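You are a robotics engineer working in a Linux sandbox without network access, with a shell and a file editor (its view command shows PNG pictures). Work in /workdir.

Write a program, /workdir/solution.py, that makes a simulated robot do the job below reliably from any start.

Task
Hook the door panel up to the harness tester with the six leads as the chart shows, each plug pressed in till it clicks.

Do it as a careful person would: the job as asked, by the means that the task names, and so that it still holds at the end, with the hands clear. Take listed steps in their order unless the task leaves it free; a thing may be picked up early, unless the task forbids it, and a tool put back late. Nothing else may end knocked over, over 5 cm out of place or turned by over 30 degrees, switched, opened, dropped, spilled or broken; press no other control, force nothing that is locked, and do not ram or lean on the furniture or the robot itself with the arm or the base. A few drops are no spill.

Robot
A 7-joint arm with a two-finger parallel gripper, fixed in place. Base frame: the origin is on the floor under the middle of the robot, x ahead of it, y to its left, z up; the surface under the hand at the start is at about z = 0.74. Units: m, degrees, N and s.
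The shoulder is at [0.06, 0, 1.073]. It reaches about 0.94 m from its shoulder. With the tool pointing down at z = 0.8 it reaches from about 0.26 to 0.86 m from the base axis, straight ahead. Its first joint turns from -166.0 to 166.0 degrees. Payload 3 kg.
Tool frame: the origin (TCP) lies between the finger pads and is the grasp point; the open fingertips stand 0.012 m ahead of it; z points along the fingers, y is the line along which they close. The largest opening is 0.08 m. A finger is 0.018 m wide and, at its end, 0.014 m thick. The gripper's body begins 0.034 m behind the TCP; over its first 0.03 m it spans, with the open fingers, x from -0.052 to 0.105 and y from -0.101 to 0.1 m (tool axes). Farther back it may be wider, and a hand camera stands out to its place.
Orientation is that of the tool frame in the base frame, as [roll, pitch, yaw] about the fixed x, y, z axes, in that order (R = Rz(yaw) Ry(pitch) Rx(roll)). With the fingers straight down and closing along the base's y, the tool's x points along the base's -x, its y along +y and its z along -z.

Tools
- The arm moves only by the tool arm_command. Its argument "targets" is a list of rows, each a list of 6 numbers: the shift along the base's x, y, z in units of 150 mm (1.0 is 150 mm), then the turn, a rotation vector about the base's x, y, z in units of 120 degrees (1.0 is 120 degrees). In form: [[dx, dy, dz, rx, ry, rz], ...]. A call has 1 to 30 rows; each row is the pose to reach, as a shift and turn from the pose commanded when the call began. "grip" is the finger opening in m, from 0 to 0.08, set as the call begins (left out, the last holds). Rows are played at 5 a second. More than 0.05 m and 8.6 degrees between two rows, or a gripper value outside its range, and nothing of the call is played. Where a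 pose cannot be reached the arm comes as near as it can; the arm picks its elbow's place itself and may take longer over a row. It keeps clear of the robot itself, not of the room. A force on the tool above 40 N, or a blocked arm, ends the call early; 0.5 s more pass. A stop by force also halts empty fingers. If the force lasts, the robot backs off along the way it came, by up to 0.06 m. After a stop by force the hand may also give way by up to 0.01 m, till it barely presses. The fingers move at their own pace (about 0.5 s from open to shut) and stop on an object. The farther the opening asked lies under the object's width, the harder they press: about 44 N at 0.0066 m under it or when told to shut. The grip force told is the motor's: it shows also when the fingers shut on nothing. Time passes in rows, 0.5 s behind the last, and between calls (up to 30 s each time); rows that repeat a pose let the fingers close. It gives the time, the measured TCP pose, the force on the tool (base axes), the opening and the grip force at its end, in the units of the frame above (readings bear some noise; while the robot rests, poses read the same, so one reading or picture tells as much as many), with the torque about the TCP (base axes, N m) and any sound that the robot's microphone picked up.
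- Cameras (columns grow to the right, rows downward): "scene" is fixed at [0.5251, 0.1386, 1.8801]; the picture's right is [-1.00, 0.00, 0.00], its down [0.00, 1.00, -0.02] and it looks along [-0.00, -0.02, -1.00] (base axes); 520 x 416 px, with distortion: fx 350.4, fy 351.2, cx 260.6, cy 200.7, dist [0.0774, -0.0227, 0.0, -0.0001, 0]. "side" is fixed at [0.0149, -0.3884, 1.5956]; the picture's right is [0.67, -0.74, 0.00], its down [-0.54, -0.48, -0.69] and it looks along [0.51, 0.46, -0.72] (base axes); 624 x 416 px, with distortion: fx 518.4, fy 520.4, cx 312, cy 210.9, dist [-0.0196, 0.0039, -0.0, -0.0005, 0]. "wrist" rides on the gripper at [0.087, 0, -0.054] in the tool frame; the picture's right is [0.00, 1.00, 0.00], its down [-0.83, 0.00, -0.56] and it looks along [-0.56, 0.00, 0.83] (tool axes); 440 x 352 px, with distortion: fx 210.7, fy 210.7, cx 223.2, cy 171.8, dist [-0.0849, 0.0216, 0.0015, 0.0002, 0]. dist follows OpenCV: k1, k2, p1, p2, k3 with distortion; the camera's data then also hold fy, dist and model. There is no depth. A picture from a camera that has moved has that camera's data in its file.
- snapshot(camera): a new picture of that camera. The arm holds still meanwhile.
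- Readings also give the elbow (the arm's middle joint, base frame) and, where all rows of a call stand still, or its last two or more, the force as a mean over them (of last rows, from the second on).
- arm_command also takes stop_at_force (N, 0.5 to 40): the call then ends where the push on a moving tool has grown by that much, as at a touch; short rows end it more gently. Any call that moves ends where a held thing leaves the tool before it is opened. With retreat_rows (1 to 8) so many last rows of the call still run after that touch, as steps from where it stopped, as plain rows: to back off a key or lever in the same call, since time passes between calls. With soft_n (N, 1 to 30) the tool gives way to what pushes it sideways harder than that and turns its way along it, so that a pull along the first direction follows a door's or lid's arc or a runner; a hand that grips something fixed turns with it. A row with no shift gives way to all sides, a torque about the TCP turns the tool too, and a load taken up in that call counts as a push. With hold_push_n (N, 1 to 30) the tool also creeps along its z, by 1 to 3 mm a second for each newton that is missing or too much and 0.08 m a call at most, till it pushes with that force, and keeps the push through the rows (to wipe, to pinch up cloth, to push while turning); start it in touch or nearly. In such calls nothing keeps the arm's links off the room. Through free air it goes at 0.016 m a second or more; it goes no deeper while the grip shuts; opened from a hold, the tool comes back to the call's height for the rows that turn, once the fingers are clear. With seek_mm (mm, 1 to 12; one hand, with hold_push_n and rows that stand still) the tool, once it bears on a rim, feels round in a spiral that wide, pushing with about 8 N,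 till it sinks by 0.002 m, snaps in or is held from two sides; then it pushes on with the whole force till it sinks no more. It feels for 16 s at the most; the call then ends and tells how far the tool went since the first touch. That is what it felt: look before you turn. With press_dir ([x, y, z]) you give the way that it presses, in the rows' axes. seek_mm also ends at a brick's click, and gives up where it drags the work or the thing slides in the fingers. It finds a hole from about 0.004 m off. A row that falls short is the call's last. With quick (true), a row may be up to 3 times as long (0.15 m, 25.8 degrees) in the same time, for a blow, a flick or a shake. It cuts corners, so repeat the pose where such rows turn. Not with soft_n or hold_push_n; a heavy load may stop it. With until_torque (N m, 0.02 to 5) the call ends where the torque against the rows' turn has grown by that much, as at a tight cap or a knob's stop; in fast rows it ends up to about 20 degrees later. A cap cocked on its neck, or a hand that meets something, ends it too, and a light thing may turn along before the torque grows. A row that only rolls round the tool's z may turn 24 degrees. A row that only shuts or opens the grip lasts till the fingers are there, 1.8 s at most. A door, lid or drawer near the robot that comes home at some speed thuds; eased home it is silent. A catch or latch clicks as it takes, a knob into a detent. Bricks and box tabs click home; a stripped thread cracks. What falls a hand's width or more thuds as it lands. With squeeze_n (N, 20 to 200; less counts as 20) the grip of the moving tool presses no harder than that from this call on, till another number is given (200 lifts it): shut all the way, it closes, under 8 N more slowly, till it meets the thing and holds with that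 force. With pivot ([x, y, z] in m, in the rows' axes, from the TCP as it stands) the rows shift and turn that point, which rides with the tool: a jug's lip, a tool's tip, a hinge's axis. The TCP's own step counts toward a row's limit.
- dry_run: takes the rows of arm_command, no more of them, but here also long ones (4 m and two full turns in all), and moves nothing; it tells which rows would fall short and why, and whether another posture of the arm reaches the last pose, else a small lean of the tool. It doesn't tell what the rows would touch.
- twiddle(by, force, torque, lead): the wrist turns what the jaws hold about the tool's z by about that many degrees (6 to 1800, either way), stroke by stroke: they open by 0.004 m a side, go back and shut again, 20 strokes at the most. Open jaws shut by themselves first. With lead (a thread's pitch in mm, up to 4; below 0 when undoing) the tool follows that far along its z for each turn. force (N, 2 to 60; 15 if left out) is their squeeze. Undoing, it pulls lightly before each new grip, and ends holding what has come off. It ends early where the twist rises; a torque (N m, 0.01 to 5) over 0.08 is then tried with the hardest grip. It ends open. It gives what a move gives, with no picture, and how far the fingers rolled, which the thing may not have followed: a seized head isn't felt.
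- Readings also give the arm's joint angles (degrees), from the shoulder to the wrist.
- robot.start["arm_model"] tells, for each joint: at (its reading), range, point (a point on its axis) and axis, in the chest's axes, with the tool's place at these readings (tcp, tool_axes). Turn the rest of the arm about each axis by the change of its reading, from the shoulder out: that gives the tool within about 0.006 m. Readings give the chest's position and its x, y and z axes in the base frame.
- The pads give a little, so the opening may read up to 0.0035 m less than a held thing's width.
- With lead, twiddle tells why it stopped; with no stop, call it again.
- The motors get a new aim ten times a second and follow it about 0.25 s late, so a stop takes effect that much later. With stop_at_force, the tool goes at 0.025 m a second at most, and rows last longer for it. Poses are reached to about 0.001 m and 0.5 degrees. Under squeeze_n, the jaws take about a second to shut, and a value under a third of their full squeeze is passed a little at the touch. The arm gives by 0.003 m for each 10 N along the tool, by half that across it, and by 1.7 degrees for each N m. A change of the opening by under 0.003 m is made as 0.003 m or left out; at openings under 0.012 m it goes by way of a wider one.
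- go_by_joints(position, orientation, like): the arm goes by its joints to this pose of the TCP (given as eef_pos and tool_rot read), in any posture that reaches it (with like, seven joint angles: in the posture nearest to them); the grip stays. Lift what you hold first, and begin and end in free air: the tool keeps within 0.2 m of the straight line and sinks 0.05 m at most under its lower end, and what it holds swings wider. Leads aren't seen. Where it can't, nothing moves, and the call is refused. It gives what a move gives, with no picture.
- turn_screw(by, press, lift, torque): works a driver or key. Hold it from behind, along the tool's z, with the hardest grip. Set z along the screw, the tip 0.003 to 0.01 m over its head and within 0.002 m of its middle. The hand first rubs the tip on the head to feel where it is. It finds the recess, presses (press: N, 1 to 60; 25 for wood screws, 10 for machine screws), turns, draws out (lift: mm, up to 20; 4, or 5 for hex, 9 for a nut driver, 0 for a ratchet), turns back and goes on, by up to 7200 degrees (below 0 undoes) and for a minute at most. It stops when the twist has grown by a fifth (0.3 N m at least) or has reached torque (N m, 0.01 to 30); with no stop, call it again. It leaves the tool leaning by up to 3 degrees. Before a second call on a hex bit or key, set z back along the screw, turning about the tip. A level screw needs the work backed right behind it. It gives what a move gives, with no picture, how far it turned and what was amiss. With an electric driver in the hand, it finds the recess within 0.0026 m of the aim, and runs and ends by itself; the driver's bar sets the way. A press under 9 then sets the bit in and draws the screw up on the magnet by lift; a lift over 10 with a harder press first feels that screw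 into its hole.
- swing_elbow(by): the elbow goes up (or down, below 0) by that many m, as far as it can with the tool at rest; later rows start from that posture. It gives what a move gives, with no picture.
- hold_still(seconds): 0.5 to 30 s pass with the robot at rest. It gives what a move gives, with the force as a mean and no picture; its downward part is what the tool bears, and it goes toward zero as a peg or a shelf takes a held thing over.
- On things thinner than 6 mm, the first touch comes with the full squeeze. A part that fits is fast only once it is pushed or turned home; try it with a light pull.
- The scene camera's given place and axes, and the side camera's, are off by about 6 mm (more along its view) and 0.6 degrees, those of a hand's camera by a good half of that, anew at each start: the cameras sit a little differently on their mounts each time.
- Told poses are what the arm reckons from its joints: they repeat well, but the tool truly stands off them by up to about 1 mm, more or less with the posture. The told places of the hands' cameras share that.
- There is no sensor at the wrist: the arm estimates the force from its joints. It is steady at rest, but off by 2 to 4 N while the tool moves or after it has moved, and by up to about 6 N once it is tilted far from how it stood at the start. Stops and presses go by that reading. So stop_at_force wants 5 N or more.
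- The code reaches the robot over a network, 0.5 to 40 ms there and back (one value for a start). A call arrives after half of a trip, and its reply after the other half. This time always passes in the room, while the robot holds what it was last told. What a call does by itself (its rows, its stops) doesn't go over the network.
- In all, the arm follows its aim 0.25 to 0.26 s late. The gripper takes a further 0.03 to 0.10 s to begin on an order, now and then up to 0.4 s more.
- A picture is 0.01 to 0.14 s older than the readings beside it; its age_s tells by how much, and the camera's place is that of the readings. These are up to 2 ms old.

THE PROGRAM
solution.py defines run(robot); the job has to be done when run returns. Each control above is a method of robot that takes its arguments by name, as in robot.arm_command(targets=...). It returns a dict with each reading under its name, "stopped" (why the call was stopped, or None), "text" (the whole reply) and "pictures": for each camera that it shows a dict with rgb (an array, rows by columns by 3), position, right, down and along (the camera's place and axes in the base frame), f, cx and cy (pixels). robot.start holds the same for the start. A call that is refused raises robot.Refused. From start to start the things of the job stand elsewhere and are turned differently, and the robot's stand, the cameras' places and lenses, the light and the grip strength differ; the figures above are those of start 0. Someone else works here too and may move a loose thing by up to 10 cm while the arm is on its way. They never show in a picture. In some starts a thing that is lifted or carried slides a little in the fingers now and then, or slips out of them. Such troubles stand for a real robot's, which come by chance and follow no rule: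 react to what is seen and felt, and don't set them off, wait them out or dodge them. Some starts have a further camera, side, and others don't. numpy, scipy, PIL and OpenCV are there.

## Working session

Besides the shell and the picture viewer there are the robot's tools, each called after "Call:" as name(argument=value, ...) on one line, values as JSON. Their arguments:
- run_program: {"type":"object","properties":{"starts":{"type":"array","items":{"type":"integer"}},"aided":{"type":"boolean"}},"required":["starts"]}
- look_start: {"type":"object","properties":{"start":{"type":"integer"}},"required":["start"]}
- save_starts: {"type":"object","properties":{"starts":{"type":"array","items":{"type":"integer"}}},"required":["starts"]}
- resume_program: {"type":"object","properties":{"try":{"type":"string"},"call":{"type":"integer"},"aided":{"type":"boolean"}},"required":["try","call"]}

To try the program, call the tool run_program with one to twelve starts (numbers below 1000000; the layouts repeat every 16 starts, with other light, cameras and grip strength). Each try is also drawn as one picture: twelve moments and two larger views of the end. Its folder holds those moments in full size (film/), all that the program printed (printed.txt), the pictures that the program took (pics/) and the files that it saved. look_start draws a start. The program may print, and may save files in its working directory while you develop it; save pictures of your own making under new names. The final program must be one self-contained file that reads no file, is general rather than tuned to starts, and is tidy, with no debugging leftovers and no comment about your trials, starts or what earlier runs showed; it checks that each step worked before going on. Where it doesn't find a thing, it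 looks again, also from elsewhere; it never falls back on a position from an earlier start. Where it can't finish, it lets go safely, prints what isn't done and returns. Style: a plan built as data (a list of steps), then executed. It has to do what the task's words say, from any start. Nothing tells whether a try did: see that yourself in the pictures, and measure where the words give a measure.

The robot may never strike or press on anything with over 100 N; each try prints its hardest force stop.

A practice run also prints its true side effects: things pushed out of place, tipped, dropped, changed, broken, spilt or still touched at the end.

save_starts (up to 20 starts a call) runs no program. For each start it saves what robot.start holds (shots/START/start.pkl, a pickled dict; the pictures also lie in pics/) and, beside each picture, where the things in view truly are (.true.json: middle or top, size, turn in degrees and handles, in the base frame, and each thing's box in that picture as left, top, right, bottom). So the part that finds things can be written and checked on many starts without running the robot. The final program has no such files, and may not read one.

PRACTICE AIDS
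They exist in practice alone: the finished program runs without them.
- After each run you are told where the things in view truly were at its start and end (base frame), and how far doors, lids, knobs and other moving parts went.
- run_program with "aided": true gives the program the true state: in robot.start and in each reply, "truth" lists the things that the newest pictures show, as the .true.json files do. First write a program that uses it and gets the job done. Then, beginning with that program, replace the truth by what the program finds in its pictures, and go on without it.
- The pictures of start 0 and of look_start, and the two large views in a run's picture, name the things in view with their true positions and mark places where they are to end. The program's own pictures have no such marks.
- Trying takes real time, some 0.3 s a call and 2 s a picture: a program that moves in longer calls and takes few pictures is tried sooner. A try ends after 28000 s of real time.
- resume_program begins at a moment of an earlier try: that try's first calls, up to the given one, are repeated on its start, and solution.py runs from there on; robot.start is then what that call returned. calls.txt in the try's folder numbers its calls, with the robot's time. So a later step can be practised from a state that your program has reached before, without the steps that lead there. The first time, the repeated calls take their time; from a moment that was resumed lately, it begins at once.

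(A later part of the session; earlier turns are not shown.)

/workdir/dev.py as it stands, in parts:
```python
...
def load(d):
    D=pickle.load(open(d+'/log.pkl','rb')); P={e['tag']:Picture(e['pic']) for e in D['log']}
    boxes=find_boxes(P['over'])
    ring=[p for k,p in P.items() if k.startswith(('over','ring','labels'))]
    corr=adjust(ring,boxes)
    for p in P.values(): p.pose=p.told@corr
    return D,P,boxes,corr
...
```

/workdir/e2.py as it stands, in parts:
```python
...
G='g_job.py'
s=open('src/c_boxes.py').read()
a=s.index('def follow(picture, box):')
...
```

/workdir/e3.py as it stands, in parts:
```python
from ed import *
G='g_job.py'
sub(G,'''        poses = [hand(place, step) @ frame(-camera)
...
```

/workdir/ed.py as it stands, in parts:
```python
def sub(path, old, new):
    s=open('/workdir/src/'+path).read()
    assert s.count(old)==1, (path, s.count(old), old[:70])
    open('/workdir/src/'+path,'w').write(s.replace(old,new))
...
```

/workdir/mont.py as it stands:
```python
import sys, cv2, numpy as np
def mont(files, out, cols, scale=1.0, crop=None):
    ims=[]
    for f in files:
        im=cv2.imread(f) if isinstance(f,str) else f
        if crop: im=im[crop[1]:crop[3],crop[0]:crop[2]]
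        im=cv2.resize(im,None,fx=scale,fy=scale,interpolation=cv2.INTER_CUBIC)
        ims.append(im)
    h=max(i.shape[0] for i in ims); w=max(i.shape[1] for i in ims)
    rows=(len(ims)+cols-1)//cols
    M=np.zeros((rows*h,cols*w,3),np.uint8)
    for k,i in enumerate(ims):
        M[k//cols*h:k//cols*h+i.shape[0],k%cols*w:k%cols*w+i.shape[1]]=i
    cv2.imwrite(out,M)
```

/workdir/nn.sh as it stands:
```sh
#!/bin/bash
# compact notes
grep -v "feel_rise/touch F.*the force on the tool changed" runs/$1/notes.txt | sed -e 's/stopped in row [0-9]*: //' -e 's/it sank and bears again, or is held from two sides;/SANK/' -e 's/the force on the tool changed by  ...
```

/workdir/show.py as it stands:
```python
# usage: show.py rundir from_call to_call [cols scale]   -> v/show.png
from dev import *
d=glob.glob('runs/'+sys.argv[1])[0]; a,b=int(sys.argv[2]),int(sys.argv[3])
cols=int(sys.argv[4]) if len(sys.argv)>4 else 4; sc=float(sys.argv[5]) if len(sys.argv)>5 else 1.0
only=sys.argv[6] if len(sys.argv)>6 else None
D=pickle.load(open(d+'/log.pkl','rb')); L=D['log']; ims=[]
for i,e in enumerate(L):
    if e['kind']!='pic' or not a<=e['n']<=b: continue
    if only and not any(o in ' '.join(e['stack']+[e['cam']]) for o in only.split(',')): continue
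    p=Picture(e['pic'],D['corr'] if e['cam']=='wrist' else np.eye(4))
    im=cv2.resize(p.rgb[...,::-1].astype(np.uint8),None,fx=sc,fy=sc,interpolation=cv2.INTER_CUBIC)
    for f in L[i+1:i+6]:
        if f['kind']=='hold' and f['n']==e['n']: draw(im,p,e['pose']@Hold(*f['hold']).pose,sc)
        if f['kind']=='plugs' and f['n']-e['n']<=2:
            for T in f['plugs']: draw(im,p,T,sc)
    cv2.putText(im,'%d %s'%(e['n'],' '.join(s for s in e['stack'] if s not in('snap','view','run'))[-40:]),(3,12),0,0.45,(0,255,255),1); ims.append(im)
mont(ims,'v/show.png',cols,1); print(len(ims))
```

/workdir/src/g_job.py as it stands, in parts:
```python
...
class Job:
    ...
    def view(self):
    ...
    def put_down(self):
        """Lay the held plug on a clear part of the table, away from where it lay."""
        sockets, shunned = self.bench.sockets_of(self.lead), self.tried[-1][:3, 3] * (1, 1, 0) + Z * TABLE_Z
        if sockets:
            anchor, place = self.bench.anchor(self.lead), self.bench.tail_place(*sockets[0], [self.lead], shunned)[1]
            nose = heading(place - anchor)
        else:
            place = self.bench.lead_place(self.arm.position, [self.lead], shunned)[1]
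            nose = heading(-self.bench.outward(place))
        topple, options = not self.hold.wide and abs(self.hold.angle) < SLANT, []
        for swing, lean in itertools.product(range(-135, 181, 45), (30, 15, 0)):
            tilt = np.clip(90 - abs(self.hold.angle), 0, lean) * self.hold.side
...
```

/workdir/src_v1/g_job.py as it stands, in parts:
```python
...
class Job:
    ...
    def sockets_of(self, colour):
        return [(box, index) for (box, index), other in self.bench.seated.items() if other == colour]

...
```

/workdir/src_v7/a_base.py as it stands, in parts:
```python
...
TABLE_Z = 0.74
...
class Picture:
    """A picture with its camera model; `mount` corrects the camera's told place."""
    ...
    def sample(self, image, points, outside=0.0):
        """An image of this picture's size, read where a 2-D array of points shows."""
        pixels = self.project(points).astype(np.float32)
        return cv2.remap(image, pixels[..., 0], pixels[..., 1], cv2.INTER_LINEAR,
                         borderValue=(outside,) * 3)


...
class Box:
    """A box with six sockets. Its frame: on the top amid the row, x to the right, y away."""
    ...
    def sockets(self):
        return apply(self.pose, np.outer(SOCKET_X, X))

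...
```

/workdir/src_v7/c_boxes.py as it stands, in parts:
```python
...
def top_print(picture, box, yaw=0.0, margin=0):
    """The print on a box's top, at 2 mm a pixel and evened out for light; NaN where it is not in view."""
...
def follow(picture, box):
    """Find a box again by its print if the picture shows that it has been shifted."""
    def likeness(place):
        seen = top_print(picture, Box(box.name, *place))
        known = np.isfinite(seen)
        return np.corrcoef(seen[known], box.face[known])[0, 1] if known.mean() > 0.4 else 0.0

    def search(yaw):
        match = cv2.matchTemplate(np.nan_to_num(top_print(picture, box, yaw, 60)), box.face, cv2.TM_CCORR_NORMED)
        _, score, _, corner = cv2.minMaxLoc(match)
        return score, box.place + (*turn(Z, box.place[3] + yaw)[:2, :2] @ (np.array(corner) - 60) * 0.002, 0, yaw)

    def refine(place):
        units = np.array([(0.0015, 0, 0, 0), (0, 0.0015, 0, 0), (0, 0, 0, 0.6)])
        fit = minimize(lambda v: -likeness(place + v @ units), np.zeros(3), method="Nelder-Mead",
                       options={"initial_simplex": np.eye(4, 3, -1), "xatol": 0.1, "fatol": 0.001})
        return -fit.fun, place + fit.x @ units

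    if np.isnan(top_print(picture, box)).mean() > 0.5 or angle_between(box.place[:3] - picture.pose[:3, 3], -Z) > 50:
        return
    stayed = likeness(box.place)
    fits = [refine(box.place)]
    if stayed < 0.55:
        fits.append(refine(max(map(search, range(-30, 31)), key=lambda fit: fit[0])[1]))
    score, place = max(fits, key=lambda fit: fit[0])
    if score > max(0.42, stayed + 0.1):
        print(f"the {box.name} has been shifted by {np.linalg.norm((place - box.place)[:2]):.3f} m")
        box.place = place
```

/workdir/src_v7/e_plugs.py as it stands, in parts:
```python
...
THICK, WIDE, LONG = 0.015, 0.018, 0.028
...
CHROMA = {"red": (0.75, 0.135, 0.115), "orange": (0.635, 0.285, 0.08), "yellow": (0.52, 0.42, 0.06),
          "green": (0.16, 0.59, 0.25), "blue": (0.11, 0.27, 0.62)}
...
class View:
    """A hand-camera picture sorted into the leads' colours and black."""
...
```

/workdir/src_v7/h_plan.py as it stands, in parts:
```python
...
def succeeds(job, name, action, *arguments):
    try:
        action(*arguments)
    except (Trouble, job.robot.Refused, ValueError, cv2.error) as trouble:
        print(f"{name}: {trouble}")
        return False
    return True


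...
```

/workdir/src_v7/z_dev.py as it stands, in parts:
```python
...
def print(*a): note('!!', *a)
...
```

```bash
cd /workdir; for n in 52 54 55 56 58 59 61 62; do echo "#### $n"; ./ns.sh 054_start$n | grep -E '!!|\[|T:|shed|drawn' | cut -c1-700; done
```

```text
#### 52
wT3@53 U g60/w/l32 T:come_round T:come_round !!something was in the way
wT3@72 g90/w/l0 T:come_round T:come_round T:come_round !!something was in the way
wT3@90 T:pinch | pinched [-0.038,0.0,0.004] opening 0.0032 call 103 !!the plug has to be laid elsewhere first | put down at [0.33,0.0] call 106
gP6@272 g60/w/l32 h59,ov72? h10,ov4 !!held like this,the plug cannot go into its socket | put down at [-0.28,-0.01] call 293 U
gT5@332 g70/n/l23 h62,ov117? h14,ov32 h13,ov40 sank f5.1 snap f0.1 T:let_go
yT1@370 U g60/w/l32 T:come_round T:come_round T:come_round T:come_round !!something was in the way
yT1@392 g60/w/l30 T:come_round h57,ov165? h5,ov93 h5,ov91 SNAP LT(0.32,-0.1)
oP4@487 g80/w/l10 h77,ov200? h10,ov103 h11,ov97 SNAP LT(0.34,0.0) U | !! All twelve plugs have clicked home. | END seated 12 t 1127 cpu 49
#### 54
bP2@89 U g60/n/l30 h56,ov171? h9,ov65 h9,ov84 sank f4.6 f4.8 [128 seat/thumb the force on the tool passed its limit at 40 N (the sna] f0.3
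yT1@312 g60/w/l30 h57,ov183? h5,ov93 h6,ov96 sank f4.7 f4.6 f4.4 [354 seat/thumb the force on the tool passed its limit at 40 N (the sna] f0.3
oP4@421 U g90/w/l0 h90,ov204? h16,ov96 h18,ov101 | cable@451 89 | swept@451 89 h18,ov101 | cable@452 89 | swept@452 89 h18,ov101 | cable@453 89 | swept@453 89 h18,ov101 | cable@454 89 SNAP LT(0.20,0.1) | !! All twelve plugs have clicked home. | END seated 12 t 1028 cpu 49
#### 55
wT3@51 g80/n/l6 h73,ov219? h9,ov128 h1,ov247 sank h-11,ov215 h11,ov232 T:enter sank !!the plug did not go into its socket [101 put_down/touch the force on the tool passed its limit at 40 N (the] | put down at [0.32,0.07] call 101
wT3@108 fNone g90/w/l0 h89,ov216? h11,ov119 h3,ov261 T:enter h8,ov259 T:enter h22,ov247 SNAP LT(0.28,0.6)
bP2@164 g60/n/l30 [172 come_round/touch the force on the tool passed its limit at 40 N (the] h56,ov174? h7,ov82 h7,ov80 SNAP LT(0.30,-0.1)
yT1@358 g60/w/l32 T:come_round T:come_round h57,ov76? h13,ov19 h13,ov19 [391 seat/enter snap [0.6,0.8,-7.5]] LT(0.35,1.0) f1.3 [401 settle/draw_out pop] | drawn out@401 h8,ov176 SNAP LT(0.35,-0.3)
oT6@443 g60/w/l30 h57,ov179? h11,ov84 h11,ov87 sank f4.4 f4.1 f1.9 f1.9 [488 seat/thumb the force on the tool passed its limit at 43 N (the] f1.8 | drawn out@495 h7,ov190 | cable@497 146 | swept@501 145 h8,ov191 SNAP LT(0.35,-0.5)
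oP4@510 g80/w/l10 h77,ov183? h7,ov100 h8,ov94 SNAP LT(0.34,-0.2) | !! All twelve plugs have clicked home. | END seated 12 t 1188 cpu 49
#### 56
wT3@53 g90/w/l0 T:come_round h87,ov149 h10,ov69 h10,ov68 SNAP LT(0.26,-0.1)
bT4@114 g60/w/l30 h54,ov164? h5,ov62 h5,ov74 | cable@135 -145 | swept@139 -145 h4,ov79 sank f5.2 f4.1 [152 seat/thumb the force on the tool passed its limit at 40 N (the sna] f0.1
gT5@262 U g90/n/l0 T:come_round h91,ov162 h16,ov45 h16,ov36 [291 seat/enter [1.3,0.8,-4.4]] f6.3 snap f0.7 [304 settle/draw_out pop] | drawn out@304 h9,ov153 SNAP LT(0.29,-0.2)
oP4@420 g90/w/l0 h90,ov192? h9,ov105 h9,ov105 SNAP LT(0.33,-0.3) | !! All twelve plugs have clicked home. | END seated 12 t 987 cpu 46
#### 58
bP2@101 | no grasp [[0.135,0.257,0.009],[0.134,0.296,0.009]] | pinched [-0.078,0.0,0.004] opening 0.0029 call 114 !!the plug has to be laid elsewhere first | put down at [0.28,0.14] call 118
gT5@285 g80/n/l16 [304 fetch/pick the held thing left the tool; the commanded pose is] !!the arm stopped: the held thing left the tool; the
gT5@312 g90/w/l0 T:come_round h84,ov223? h8,ov110 h11,ov110 sank f3.2 f3.1 f3.0 [355 seat/thumb the force on the tool passed its limit at 42 N (the] f3.0 [360 seat/thumb the force on the tool passed its limit at 42 N (the] f2.7 | drawn out@367 h7,ov191 sank f5.5 f5.3 f5.0 [388 seat/thumb the force on the tool passed its limit at 40 N (the] f4.9 f4.3 | drawn out@400 h8,ov191 SNAP LT(0.31,0.0)
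oT6@469 g70/w/l23 T:come_round h70,ov48? h11,ov33 h12,ov7 | cable@494 -170 | swept@498 -180 h14,ov3 f6.1 [507 seat/thumb the force on the tool passed its limit at 40 N (the sna] f0.7 [514 settle/draw_out pop] | drawn out@514 h9,ov163 SNAP LT(0.37,-0.1)
oP4@524 g80/w/l10 h78,ov181? h8,ov89 h9,ov78 SNAP LT(0.35,-0.1) | !! the blue plug has come out of panel socket 2
bP2@561 f8.7 [570 revisit/thumb the force on the tool passed its limit at 40 N (the] f7.9 f6.4 [578 revisit/thumb the force on the tool passed its limit at 45 N (the] f7.6 [584 revisit/thumb the force on the tool passed its limit at 40 N (the] f4.6 [592 settle/draw_out pop] | drawn out@592 | !! the panel has been shifted by 0.001 m h37,ov68! T:enter T:enter h0,ov12 | cable@602 50 T:sweep T:sweep | swept@606 35 h-1,ov0! | cable@607 35 T:sweep | swept@611 -35 h-2,ov1 | cable@612 25 | swept@616 145 h-1,ov3 | cable@617 10 [620 enter/touch ] sank f7.5 f5.0 [631 seat/thumb the force on the tool passed its limit at 40 N (the] f3.0 f3.0 [640 seat/thumb the force on the tool passed its limit at 42 N 
#### 59
wP5@22 g80/n/l21 h81,ov51? h15,ov29 h18,ov7 [48 seat/enter the held thing left the tool; the commanded pose is [3.] !!the fingers stand at 0.0000 m: the plug is askew o U
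wP5@60 f5.7 f5.3 f4.8 f4.3 [84 revisit/thumb the force on the tool passed its limit at 40 N (the sna] f-0.0
bP2@138 g60/w/l23 h69,ov69 h13,ov6 h16,ov42 sank f5.5 f4.6 f4.3 f4.1 [184 seat/thumb the force on the tool passed its limit at 41 N (the] f3.0 | drawn out@191 h8,ov188 SNAP LT(0.32,0.4)
bT4@201 g60/w/l32 h57,ov65? h12,ov2 !!held like this,the plug cannot go into its socket | put down at [-0.32,-0.06] call 222
bT4@229 g60/n/l30 !!the fingers stand at 0.0225 m: the plug is askew o | put down at [-0.28,0.01] call 243 U
yT1@419 U g60/w/l30 h56,ov173? h8,ov67 h9,ov66 sank f5.1 f4.7 f4.4 f4.1 f3.3 | drawn out@476 h8,ov179 SNAP LT(0.33,0.2)
yP3@486 g60/w/l30 h57,ov183? h13,ov10 h18,ov0 [514 seat/enter the held thing left the tool; the commanded pose is [-5] !!the fingers stand at 0.0000 m: the plug is askew o
yP3@523 [530 revisit/thumb the held thing left the tool; the commanded pose is] f6.4 f5.3 f4.5 f4.5 [547 revisit/thumb the force on the tool passed its limit at 40 N (the] f4.4 | drawn out@554 h12,ov180 SNAP LT(0.35,-0.0)
oT6@564 g60/w/l30 h56,ov171? h11,ov85 h20,ov89 sank f2.1 f2.1 f2.0 f1.9 [609 seat/thumb the force on the tool passed its limit at 41 N (the] f2.3 | drawn out@616 h6,ov179 | cable@618 -168 | swept@622 -180 h5,ov177 SNAP LT(0.35,0.4)
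oP4@631 U g60/w/l30 h56,ov184? h7,ov87 h7,ov72 SNAP LT(0.33,-0.2) | !! All twelve plugs have clicked home. | END seated 12 t 1374 cpu 50
#### 61
wT3@51 g90/n/l12 T:come_round h81,ov141? h24,ov121 h16,ov181 SNAP LT(0.25,-0.2)
bP2@88 g60/n/l16 !!the plug is no longer where it lay U
bP2@103 g60/w/l30 h60,ov39? h16,ov4 !!held like this,the plug cannot go into its socket T:put_down | put down at [0.28,0.14] call 123
bT4@161 g60/w/l30 h55,ov162? [175 fetch/stand_up ] h10,ov50 h13,ov75 | cable@181 -142 | swept@185 -145 h13,ov91 SNAP LF(0.14,-4.1) f-0.0 T:let_go T:is_out T:shed | shed@199
rT2@229 g60/n/l32 !!something was in the way | shed@248 | shed@250 | shed@252 | shed@254 | !! get the hand clear: the hand is caught in the leads
rT2@255 U g-70/n/l8 h-46,ov307! h-15,ov136 h-16,ov132 SNAP LF(0.33,2.6) f1.0 [290 settle/draw_out pop] | drawn out@290 h10,ov145 SNAP LT(0.32,-0.4)
gP6@300 g60/n/l30 h55,ov177? [314 fetch/stand_up ] h9,ov90 h10,ov104 SNAP LT(0.29,0.1)
yT1@376 g60/w/l30 h56,ov172? h13,ov85 h15,ov95 sank f4.4 f4.1 f3.8 f3.7 f3.2 | drawn out@430 h9,ov200 SNAP LT(0.35,-0.1)
yP3@440 g60/w/l30 h56,ov164? [455 fetch/stand_up ] h7,ov83 h8,ov65 SNAP LT(0.34,-0.1)
oP4@507 g80/w/l10 h77,ov178? h8,ov115 h9,ov88 SNAP LT(0.35,-0.5) U | !! All twelve plugs have clicked home. | END seated 12 t 1126 cpu 49
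#### 62
wT3@53 g80/w/l16 T:come_round T:come_round !!something was in the way U
wT3@72 g90/w/l0 T:come_round T:come_round !!something was in the way
wT3@88 | pinched [-0.039,0.0,0.004] opening 0.0028 call 101 !!the plug has to be laid elsewhere first | put down at [0.33,0.03] call 104
wT3@111 g90/w/l0 h87,ov196? h10,ov100 h6,ov191 T:enter SNAP LT(0.27,0.1)
rT2@230 g90/n/l12 T:come_round h79,ov182 h12,ov108 h14,ov101 | cable@252 -57 | swept@256 -145 h15,ov95 | cable@257 158 | swept@261 145 h15,ov84 | cable@262 -62 | swept@266 -35 h15,ov89 | cable@267 -77 SNAP LF(0.05,6.2) f-0.0
yT1@349 g60/w/l30 T:come_round h57,ov168? h4,ov79 h4,ov84 SNAP LT(0.32,-0.3)
oT6@419 g60/w/l30 h57,ov173? [432 stand_up/carry the held thing left the tool; the commanded pose is thu] !!the arm stopped: the held thing left the tool; the
oP4@482 g90/w/l0 h87,ov210? h12,ov98 h13,ov94 SNAP LT(0.32,-0.5) U | !! All twelve plugs have clicked home. | END seated 12 t 1110 cpu 51
```

```bash
cd /workdir; ./ns.sh 054_start58 | cut -c1-1500 | tail -12; grep -n pop runs/054_start58/notes.txt | cut -c1-150; ls runs/054_start58 runs/054_start58/film; cat endpics.py
```

```text
bP2@125 g50/n/l27 h46,ov246? h10,ov119 h11,ov113 SNAP LT(0.32,0.0)
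bT4@155 U g90/w/l12 h45,ov187 h17,ov225 h18,ov208 | cable@181 -180 | swept@185 -180 h18,ov204 SNAP LT(0.32,0.2)
rP1@193 U g60/w/l30 h57,ov174? h12,ov89 h12,ov92 SNAP LT(0.33,-0.0)
rT2@224 U g-90/w/l0 h-94,ov204! h-15,ov99 h-18,ov98 SNAP LT(0.32,-0.4)
gP6@255 g70/w/l20 h67,ov175? h9,ov78 h9,ov80 SNAP LT(0.29,0.1)
gT5@285 g80/n/l16 [304 fetch/pick the held thing left the tool; the commanded pose is] !!the arm stopped: the held thing left the tool; the
gT5@312 g90/w/l0 T:come_round h84,ov223? h8,ov110 h11,ov110 sank f3.2 f3.1 f3.0 [355 seat/thumb the force on the tool passed its limit at 42 N (the] f3.0 [360 seat/thumb the force on the tool passed its limit at 42 N (the] f2.7 | drawn out@367 h7,ov191 sank f5.5 f5.3 f5.0 [388 seat/thumb the force on the tool passed its limit at 40 N (the] f4.9 f4.3 | drawn out@400 h8,ov191 SNAP LT(0.31,0.0)
yT1@410 g60/w/l30 h56,ov167? h7,ov98 h7,ov98 SNAP LT(0.33,0.1)
yP3@441 g60/n/l30 h57,ov219? h10,ov123 h11,ov130 SNAP LT(0.39,-0.2)
oT6@469 g70/w/l23 T:come_round h70,ov48? h11,ov33 h12,ov7 | cable@494 -170 | swept@498 -180 h14,ov3 f6.1 [507 seat/thumb the force on the tool passed its limit at 40 N (the sna] f0.7 [514 settle/draw_out pop] | drawn out@514 h9,ov163 SNAP LT(0.37,-0.1)
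oP4@524 g80/w/l10 h78,ov181? h8,ov89 h9,ov78 SNAP LT(0.35,-0.1) | !! the blue plug has come out of panel socket 2
bP2@561 f8.7 [570 revisit/thumb the force on the tool passed its limit at 40 N (the] f7.9 f6.4 [578 revisit/thumb the force on the tool passed its limit at 45 N (the] f7.6 [584 revisit/thumb the force on the tool passed its limit at 40 N (the] f4.6 [592 settle/draw_out pop] | drawn out@592 | !! the panel has been shifted by 0.001 m h37,ov68! T:enter T:enter h0,ov12 | cable@602 50 T:sweep T:sweep | swept@606 35 h-1,ov0! | cable@607 35 T:sweep | swept@611 -35 h-2,ov1 | cable@612 25 | swept@616 145 h-1,ov3 | cable@617 10 [620 enter/touch ] sank f7.5 f5.0 [631 seat/thumb the force on the tool passed its limit at 40 N (the] f3.0 f3.0 [640 seat/thumb the force on the tool passed its limit at 42 N (the] f3.0 | drawn out@647 h6,ov204! | cable@649 -5 T:sweep | swept@653 0 h7,ov200! | cable@654 -5 T:sweep | swept@658 -35 h12,ov107! | cable@659 -5 T:sweep | swept@663 35 h18,ov31! | cable@664 -5 T:enter T:enter h11,ov111! | cable@672 -5 T:sweep | swept@676 0 h13,ov100! | cable@677 -5 T:sweep | swept@681 -35 h13,ov94 | cable@682 -5 T:sweep | swept@686 35 h15,ov80 | cable@687 -5 SNAP LT(0.20,0.2) | !! All twelve plugs have clicked home. | END seated 12 t 1396 cpu 58
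152:   call 514 settle/draw_out F [0, 0, -2]  pop []
184:   call 592 settle/draw_out F [0, 0, -1]  pop []
runs/054_start58:
calls.txt
film
film.png
log.pkl
notes.txt
pics
printed.txt
solution.py

runs/054_start58/film:
00_0s.png
01_51s.png
02_108s.png
03_155s.png
04_219s.png
05_325s.png
06_522s.png
07_722s.png
08_892s.png
09_1045s.png
10_1293s.png
11_1396s.png
# usage: endpics.py run [cam filter]  -> last wrist look pictures of each start
from dev import *
ims=[]
for d in sorted(glob.glob('runs/%s_*'%sys.argv[1])):
    D=pickle.load(open(d+'/log.pkl','rb')); P=[e for e in D['log'] if e['kind']=='pic' and e['cam']=='wrist']
    for e in P[-4:-2]:
        im=np.ascontiguousarray(e['pic']['rgb'][...,::-1]); cv2.putText(im,d[5:],(3,12),0,0.45,(0,255,255),1); ims.append(im)
mont(ims,'v/end.png',4,1)
```

```bash
cd /workdir; python show.py 054_start58 555 710 4 1.0 look_at,see_rise,revisit
```

```text
11
```

View /workdir/v/show.png

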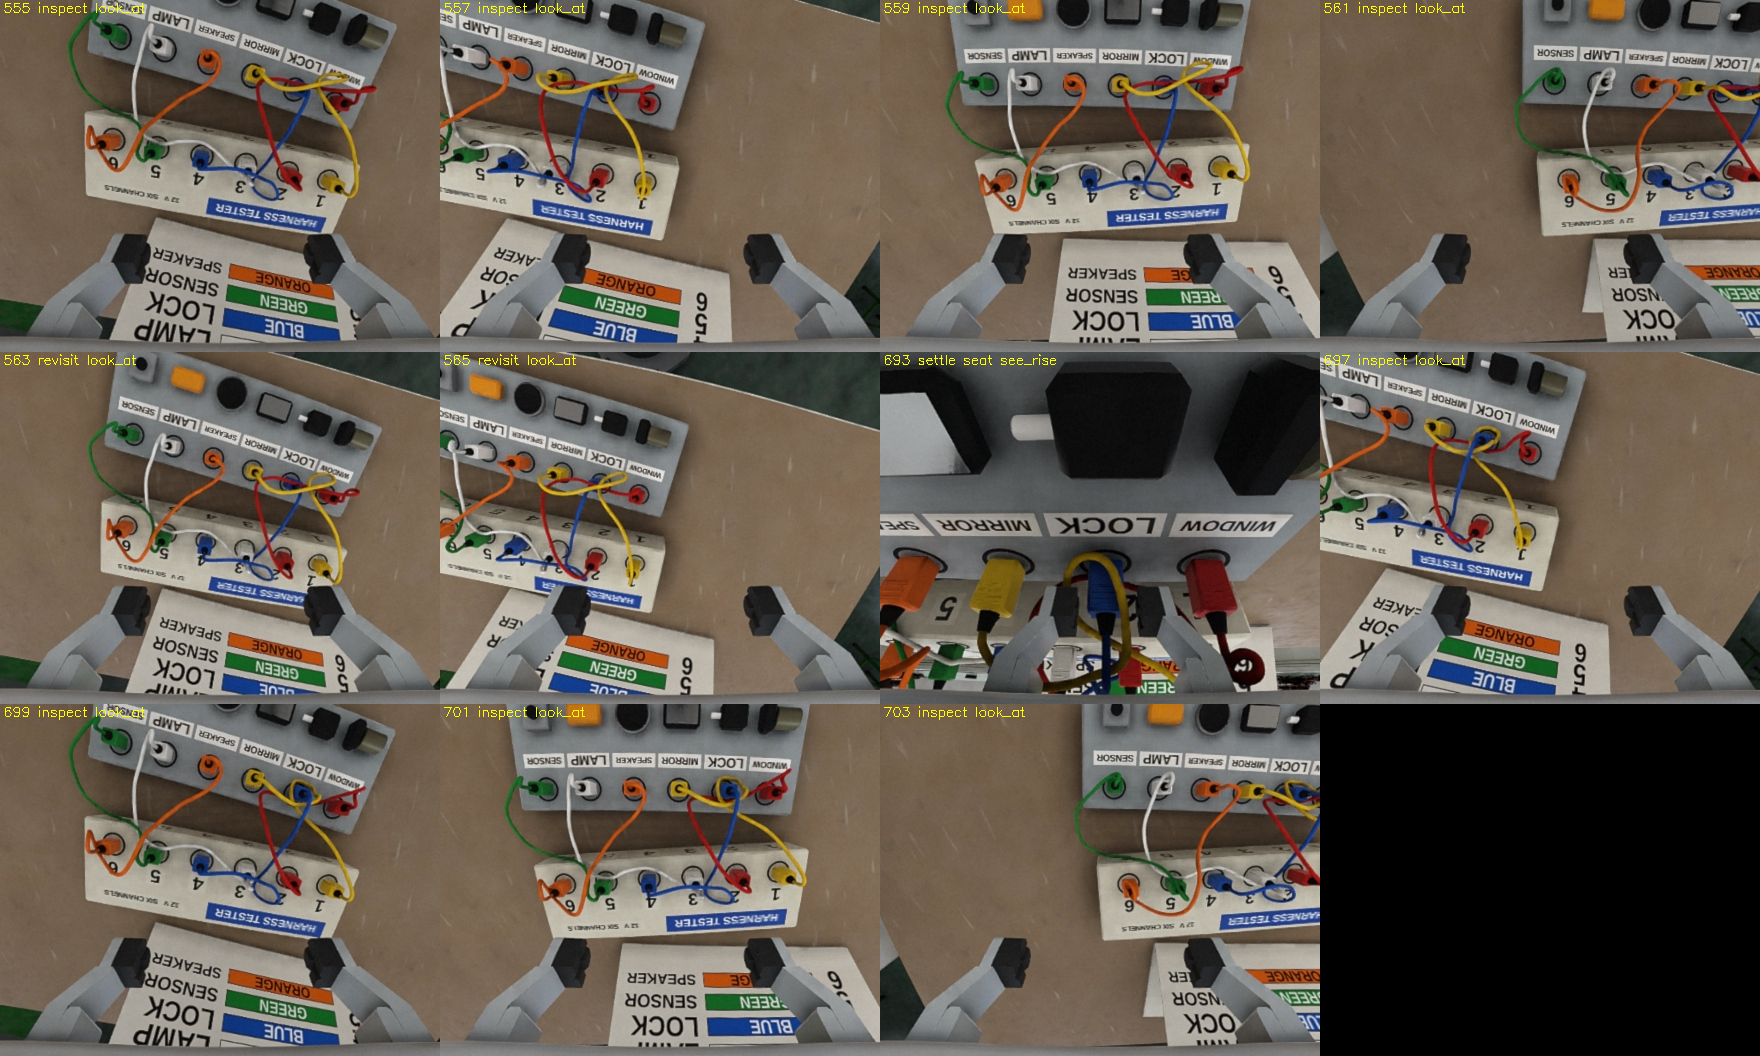

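```bash
cd /workdir; cat src/e_plugs.py; cat t_insp.py; grep -H "has come out" runs/*/notes.txt | cut -c1-120
```

```text
# ---------------------------------------------------------------- finding plugs

# A plug's frame: amid its body, z toward the nose, y across the wide side.
THICK, WIDE, LONG = 0.015, 0.018, 0.028
TIP = 0.0245                        # from the body's middle to the end of the nose
NOSE = 0.011
SLEEVE = (0.0038, 0.0022, -0.022)   # its radius at the body and at its end, and where it ends
CHROMA = {"red": (0.75, 0.135, 0.115), "orange": (0.635, 0.285, 0.08), "yellow": (0.52, 0.42, 0.06),
          "green": (0.16, 0.59, 0.25), "blue": (0.11, 0.27, 0.62)}
DULL = np.array([0.37, 0.33, 0.30], np.float32)
FACES = np.array([[0, 1, 3, 2], [4, 6, 7, 5], [0, 4, 5, 1], [2, 3, 7, 6], [0, 2, 6, 4], [1, 5, 7, 3]])
EDGES = np.array([(a, b) for a, b in itertools.combinations(range(8), 2) if a ^ b in (1, 2, 4)])
ROUND_FACE = np.array([[sum(((a, b) == pair) - ((b, a) == pair) for pair in zip(face, face[1:] + face))
                        for a, b in EDGES.tolist()] for face in FACES.tolist()], float)


def block(low, high):
    """The eight corners of an upright block."""
    return np.array(list(itertools.product(*zip(low, high))), float)


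def taper(z0, half0, z1, half1):
    corners = block((-1, -1, z0), (1, 1, z1))
    corners[0::2, :2] *= half0
    corners[1::2, :2] *= half1
    return corners


PLUG_PARTS = np.array([taper(-0.0135, (0.0073, 0.0088), 0.0135, (0.0073, 0.0088)),     # body
                       taper(0.0135, (0.0035, 0.005), TIP, (0.0035, 0.005)),           # nose
                       taper(-0.022, 0.0024, -0.0135, 0.0034),                         # sleeve
                       taper(-0.032, 0.0018, -0.023, 0.0018)])                         # cable


class View:
    """A hand-camera picture sorted into the leads' colours and black."""

    def __init__(self, picture, balance):
        self.picture = picture
        rgb = cv2.GaussianBlur(picture.rgb, (0, 0), 0.6) * balance
        light = rgb.sum(2, keepdims=True)
        tint = (rgb + 30 * DULL) / (light + 30) - DULL
        tones = np.array(list(CHROMA.values()), np.float32) - DULL
        lengths = np.linalg.norm(tones, axis=1)
        along = tint @ (tones / lengths[:, None]).T
        amount = np.clip((along / lengths - 0.5) * 4 + 0.5, 0, 1) * (along == along.max(2, keepdims=True))
        self.colour = dict(zip(CHROMA, np.moveaxis(amount, 2, 0)))
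        brown = (np.abs(tint - (0.03, 0.0, -0.03)).max(2) < 0.025) & (light[..., 0] > 90)
        table = np.median(light[brown]) if brown.mean() > 0.05 else np.median(light) * 0.6
        neutral = np.clip((0.055 - np.abs(tint + DULL - 1 / 3).max(2)) / 0.02, 0, 1)
        self.colour["white"] = np.clip((rgb[..., 2] / table - 0.38) / 0.14, 0, 1) * neutral
        self.dark = np.clip((0.52 - light[..., 0] / table) / 0.2, 0, 1) * (1 - amount.max(2))
        self.bare = (np.abs(tint - (0.03, 0.0, -0.03)).max(2) < 0.04) & (self.dark < 0.2)
        self.open = np.ones(light.shape[:2], np.float32)
        self.telling = {name: self.open.copy() for name in self.colour}

    def blank(self, corners, masks):
        """Clear the masks where a convex thing with these corners shows."""
        share = np.linspace(0, 1, 9)[:, None, None]
        points = (corners[EDGES[:, 0]] * share + corners[EDGES[:, 1]] * (1 - share)).reshape(-1, 3)
        points = points[apply(inverse(self.picture.pose), points)[:, 2] > 0.01]
        if len(points) > 2:
            outline = cv2.convexHull(np.rint(self.picture.project(points)).astype(np.int32))
            for mask in masks:
                cv2.fillConvexPoly(mask, outline, 0.0)

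    def own(self, colour):
        return self.colour[colour] * self.telling[colour] * self.open

    def clutter(self):
        return np.max([self.own(colour) for colour in self.colour], 0)

    def evidence(self, colour):
        """For each part of a plug, what every pixel says for it, summed along the rows."""
        own, dark, telling = self.own(colour), self.dark, self.telling[colour]
        other = np.clip(1 - own - dark, 0, 1)
        black = dark - other - 0.2 * own
        votes = [own - other * telling - 0.2 * dark, black, black, own - 0.3 * other * telling]
        return [np.cumsum(np.pad(v * self.open, 1), 1, dtype=np.float32) for v in votes]

    def filled(self, colour, points, size):
        """How far a patch of this size round each point has the colour, from 0 to 1."""
        distance = np.linalg.norm(points - self.picture.pose[:3, 3], axis=-1).mean()
        width = int(size * self.picture.focal[0] / distance) // 2 * 2 + 1
        return self.picture.sample(cv2.blur(self.own(colour), (width, width)), points)


class PlugFit:
    """Scores plug poses by how well their outlines enclose the right pixels."""

    def __init__(self, views, colour):
        self.views = [(view.picture, view.evidence(colour)) for view in views]

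    def scores(self, positions, rotations):
        """About 1 for a plug that is there, by pose and view."""
        corners = np.einsum("nij,pcj->npci", rotations, PLUG_PARTS) + positions[:, None, None]
        share = ((np.arange(5) + 0.5) / 5)[:, None].astype(np.float32)
        scores = []
        for picture, sums in self.views:
            pixels = picture.project(corners).astype(np.float32)
            a = pixels[:, :, FACES[:, 2]] - pixels[:, :, FACES[:, 0]]
            b = pixels[:, :, FACES[:, 3]] - pixels[:, :, FACES[:, 1]]
            outline = (a[..., 0] * b[..., 1] > a[..., 1] * b[..., 0]) @ ROUND_FACE
            first, span = pixels[:, :, EDGES[:, 0]], pixels[:, :, EDGES[:, 1]] - pixels[:, :, EDGES[:, 0]]
            spots = (first[..., None, :] + span[..., None, :] * share).reshape(len(pixels), 4, -1, 2)
            read = np.stack([cv2.remap(sums[part], spots[:, part, :, 0] + 0.5, spots[:, part, :, 1] + 1,
                                       cv2.INTER_LINEAR, borderMode=cv2.BORDER_REPLICATE)
                             for part in range(4)], 1).reshape(len(pixels), 4, 12, -1).mean(-1)
            depth = apply(inverse(picture.pose), positions.mean(0))[2]
            scores.append((read * outline * span[..., 1]).sum((1, 2))
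                          / (0.027 * picture.focal[0] / depth) ** 2)
        return np.array(scores).T

    def climb(self, poses_of, start, spread, cost=None, rounds=10, count=120):
        """The best (score, pose) near start, where poses_of maps values to poses."""
        def merit(values):
            poses = poses_of(values)
            return self.scores(*poses).mean(1) - (cost(*poses) if cost else 0)

        best = climb(merit, start, spread, rounds, count, count // 8)[None]
        return merit(best)[0], frame(*(part[0] for part in poses_of(best)))

    def lying(self, centre, floor):
        """The best (score, pose) of a plug that lies flat near this centre."""
        fits = []
        for roll, half in ((0, THICK / 2), (90, WIDE / 2)):
            def poses_of(v):
                spin = Rotation.from_rotvec(np.outer(v[:, 2], Z), degrees=True).as_matrix()
                return (np.c_[v[:, :2], np.full(len(v), floor + half)],
                        spin @ turn(Y, 90) @ turn(Z, roll))
            trials = np.array([(*centre[:2], yaw) for yaw in range(0, 360, 10)])
            yaw = trials[self.scores(*poses_of(trials)).mean(1).argmax(), 2]
            fits += [self.climb(poses_of, (*centre[:2], yaw + flip), (0.002, 0.002, 8), rounds=7, count=64)
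                     for flip in (0, 180)]
        return max(fits, key=lambda fit: fit[0])

    def free(self, centre):
        """The best (score, pose) of a plug near this centre, however it is turned."""
        trials = Rotation.random(600, random_state=0).as_matrix()
        order = np.argsort(-self.scores(np.tile(centre, (600, 1)), trials).mean(1))
        seeds = []
        for rotation in trials[order]:
            if len(seeds) < 3 and all(rotation[:, 2] @ seed[:, 2] < 0.6 for seed in seeds):
                seeds.append(rotation)

        def under_table(positions, rotations):
            lowest = (rotations[:, 2] @ PLUG_PARTS[:2].reshape(-1, 3).T).min(1) + positions[:, 2]
            return 40 * np.maximum(TABLE_Z - 0.001 - lowest, 0)

        fits = [self.climb(lambda v: (v[:, :3], seed @ Rotation.from_rotvec(v[:, 3:], degrees=True).as_matrix()),
                           (*centre, 0, 0, 0), (0.002,) * 3 + (12, 12, 25), under_table)
                for seed in seeds + [seeds[0] @ turn(Y, 180)]]
        return max(fits, key=lambda fit: fit[0])

    def best(self, centre):
        """A flat pose where it explains the pictures nearly as well as any, else the free one."""
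        free = self.free(centre)
        if free[1][2, 3] < TABLE_Z + 0.018:
            flat = self.lying(free[1][:3, 3], TABLE_Z)
            if flat[0] > free[0] - 0.05:
                return flat
        return free

    def score(self, pose):
        return self.scores(pose[None, :3, 3], pose[None, :3, :3]).mean()

    def near(self, pose):
        """The best (score, pose) by a small level shift and turn."""
        def poses_of(v):
            spin = Rotation.from_rotvec(np.outer(v[:, 2], Z), degrees=True).as_matrix()
            return pose[:3, 3] + np.c_[v[:, :2], np.zeros(len(v))], spin @ pose[:3, :3]

        return self.climb(poses_of, (0, 0, 0), (0.002, 0.002, 4), rounds=7, count=80)


def find_plugs(views, colour, around, reach):
    """The plugs of this colour that all the views show near a point, as (score, pose)."""
    offsets = np.arange(-reach, reach, 0.003)
    layers = np.array([plane_points(frame((*around[:2], TABLE_Z + z)), offsets, offsets)
                       for z in np.r_[np.arange(0.008, 0.05, 0.005), np.arange(0.055, 0.14, 0.008)]])
    filled = np.array([np.min([view.filled(colour, layer, 0.013) for view in views], 0)
                       for layer in layers])
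    points, fit, plugs = layers[filled > 0.6], PlugFit(views, colour), []
    merit = filled[filled > 0.6] - 3 * (points[:, 2] - TABLE_Z)
    while len(points) and len(plugs) < 4:
        seed = points[merit.argmax()]
        plugs.append(fit.best(points[np.linalg.norm(points - seed, axis=1) < 0.012].mean(0)))
        apart = [np.linalg.norm(np.cross(points - centre, unit(centre - view.picture.pose[:3, 3])), axis=1)
                 for view in views for centre in (seed, plugs[-1][1][:3, 3])]
        keep = np.min(apart, 0) > 0.017
        points, merit = points[keep], merit[keep]
    return sorted((plug for plug in plugs if plug[0] > 0.45), key=lambda plug: -plug[0])


def is_empty(views, colour, socket):
    """Whether all views show a socket's hole, or none shows the plug's colour above it."""
    def read(view, mask, size, point):
        return view.picture.sample(cv2.blur(mask, (size, size)), point[None, None]).item()

    hole = min(read(view, view.dark, 3, socket) for view in views)
    plug = max(read(view, view.colour[colour], 7, socket + Z * LONG / 2) for view in views)
    return hole > 0.45 or (plug < 0.15 and colour != "white")


def cable_runs(views, colour, around, reach):
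    """Places where the views show a single cable of this colour, as low as they allow, as (point, heading)."""
    offsets, points = np.arange(-reach, reach, 0.002), np.zeros((0, 3))
    masks = [cv2.dilate(view.own(colour), np.ones((3, 3))) for view in views]
    for z in np.arange(0.002, 0.16, 0.004):
        layer = plane_points(frame((*around[:2], TABLE_Z + z)), offsets, offsets)
        found = layer[np.min([view.picture.sample(mask, layer) for view, mask in zip(views, masks)], 0) > 0.5]
        for pixel in np.rint(views[0].picture.project(found)).astype(int).tolist():
            cv2.circle(masks[0], pixel, 2, 0.0, -1)
        points = np.vstack([points, found])
    runs = []
    for index in np.unique(np.floor(points / 0.012), axis=0, return_index=True)[1]:
        near = points[np.linalg.norm((points - points[index]) * (1, 1, 0.5), axis=1) < 0.012]
        if len(near) > 12:
            (across, along), axes = np.linalg.eigh(np.cov(near[:, :2].T))
            if across < 0.003 ** 2 and along > 3 * across:
                runs.append((near.mean(0), heading(axes[:, 1])))
    return runs
from dev import *
for d in sorted(glob.glob('runs/%s*'%sys.argv[1])):
    D=pickle.load(open(d+'/log.pkl','rb')); L=D['log']
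    boxes=Box('tester',*D['bench'][0]),Box('panel',*D['bench'][1]); P=[(e,Picture(e['pic'],D['corr'])) for e in L if e['kind']=='pic' and e['cam']=='wrist']
    for b in boxes:
        b.face=np.float32(np.ma.median(np.ma.masked_invalid([top_print(p,b) for e,p in P[:6]]),0).filled(0))
    t=time.time()
    for e,p in (P[7:] if d.endswith('t0') else []):
        for b in boxes:
            old=b.place.copy(); follow(p,b)
            if np.any(old!=b.place): print('   ',e['n'],b.name,b.place-old)
    print(d,len(P),'follow time %.1f'%(time.time()-t))
    views=[View(p,D['balance']) for e,p in P[-5:-1]]
    for b,k in zip(boxes,(1,2)):
        out=[]
        for i in range(6):
            col=[w[0] for w in D['wiring'] if w[k]==i][0]
            vs=views[:2] if i<3 else views[2:]
            ring=''.join('R' if i in ring_sightings(v.picture,b) else '-' for v in vs)
            pts=(b.sockets[i]+Z*0.014)[None,None]
            fill=[float(v.picture.sample(cv2.blur(v.colour[col],(7,7)),pts)[0,0]) for v in vs]
            dk=[float(v.picture.sample(cv2.blur(v.dark,(3,3)),b.sockets[i][None,None])[0,0]) for v in vs]
            out.append('%s %s f%.1f d%.1f,%.1f'%(col[:3],ring,max(fill),*dk))
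        print('  ',b.name[:3],' | '.join(out))
runs/031_start29/notes.txt:!! the blue plug has come out of tester socket 4
runs/050_start48/notes.txt:!! the green plug has come out of panel socket 6
runs/050_start48/notes.txt:!! the green plug has come out of panel socket 6
runs/050_start50/notes.txt:!! the green plug has come out of panel socket 6
runs/054_start53/notes.txt:!! the red plug has come out of panel socket 1
runs/054_start53/notes.txt:!! the red plug has come out of tester socket 2
runs/054_start53/notes.txt:!! the red plug has come out of panel socket 1
runs/054_start58/notes.txt:!! the blue plug has come out of panel socket 2
```

```bash
cd /workdir; cat > t_insp2.py <<'E'
from dev import *
def read(view, mask, size, point): return view.picture.sample(cv2.blur(mask, (size, size)), point[None, None]).item()
for d in sorted(glob.glob('runs/050_*')+glob.glob('runs/054_*')):
    D=pickle.load(open(d+'/log.pkl','rb')); L=D['log']
    boxes=[Box('tester',*D['bench'][0]),Box('panel',*D['bench'][1])]
    for b,f in zip(boxes,D['faces']): b.face=f
    grp=[]
    for e in L:
        if e['kind']=='state':
            for b,p in zip(boxes,e['places']): b.place=p.copy()
        if e['kind']=='pic' and e['stack'][-2:]==['inspect','look_at']:
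            p=Picture(e['pic'],D['corr'])
            for b in boxes: follow(p,b)
            grp.append(View(p,D['balance']))
            if len(grp) in (2,4):
                vs=grp[-2:]
                for b,k in zip(boxes,(1,2)):
                    for i in (range(3) if len(grp)==2 else range(3,6)):
                        col=[w[0] for w in D['wiring'] if w[k]==i][0]; s=b.sockets[i]
                        hole=min(read(v,v.dark,3,s) for v in vs); plug=max(read(v,v.colour[col],7,s+Z*LONG/2) for v in vs)
                        cover=[read(v,np.max([v.colour[c] for c in CHROMA],0),7,s+Z*LONG/2) for v in vs]
                        if hole>0.3 or plug<0.3 and col!='white': print(d[5:],e['n'],b.name,i+1,col,'hole %.2f plug %.2f'%(hole,plug),np.round(cover,2))
                if len(grp)==4: grp=[]
E
python t_insp2.py
```

```text
050_start41 803 tester 3 white hole 0.82 plug 0.58 [0. 0.]
050_start41 1129 tester 3 white hole 0.88 plug 0.58 [0. 0.]
the tester has been shifted by 0.002 m
050_start48 788 tester 5 green hole 0.91 plug 0.00 [0. 0.]
050_start48 788 panel 6 green hole 0.83 plug 0.00 [0. 0.]
the tester has been shifted by 0.002 m
050_start48 972 panel 6 green hole 0.82 plug 0.00 [0. 0.]
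050_start48 1297 panel 6 green hole 0.89 plug 0.00 [0. 0.]
050_start50 1327 panel 6 green hole 1.00 plug 0.00 [0. 0.]
054_start52 519 panel 2 blue hole 0.00 plug 0.21 [0.81 0.72]
054_start53 733 panel 1 red hole 1.00 plug 0.00 [0. 0.]
054_start53 847 tester 2 red hole 0.98 plug 0.00 [0. 0.]
054_start53 950 panel 1 red hole 0.00 plug 0.00 [0.   0.27]
054_start58 557 panel 2 blue hole 0.00 plug 0.05 [0.74 0.73]
```

```bash
cd /workdir; python - <<'E'
from ed import *
sub('e_plugs.py', '''    """Whether all views show a socket's hole, or none shows the plug's colour above it."""''',
 '''    """Whether all views show a socket's hole, or none shows the plug's colour above it and no lead hides it."""''')
sub('e_plugs.py', '''    return hole > 0.45 or (plug < 0.15 and colour != "white")
''', '''    hidden = min(max(read(view, view.colour[other], 7, socket + Z * LONG / 2) for other in CHROMA) for view in views)
    return hole > 0.45 or (max(plug, hidden) < 0.15 and colour != "white")
''')
sub('c_boxes.py', '''    if stayed < 0.55:
        fits.append(refine(max(map(search, range(-30, 31)), key=lambda fit: fit[0])[1]))
''', '''    if stayed < 0.55:
        score, place = refine(max(map(search, range(-30, 31)), key=lambda fit: fit[0])[1])
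        whole = np.isfinite(top_print(picture, Box(box.name, *place))).mean() > 0.85
        # the sockets repeat along the top, so a long shift has to show on all of it
        if np.linalg.norm((place - box.place)[:2]) < 0.025 or whole and score > max(fits[0][0] + 0.2, 0.5):
            fits.append((score, place))
''')
sub('g_job.py', '''        sockets, shunned = self.bench.sockets_of(self.lead), self.tried[-1][:3, 3] * (1, 1, 0) + Z * TABLE_Z
''', '''        sockets = self.bench.sockets_of(self.lead)
        shunned = np.r_[(self.tried[-1] if self.tried else self.arm.pose)[:2, 3], TABLE_Z]
''')
sub('h_plan.py', 'job.robot.Refused, ValueError, cv2.error)', 'job.robot.Refused, ValueError, LookupError, cv2.error)')
E
python show.py 054_start53 530 592 4 1.0 pick,locate
```

```text
13
```

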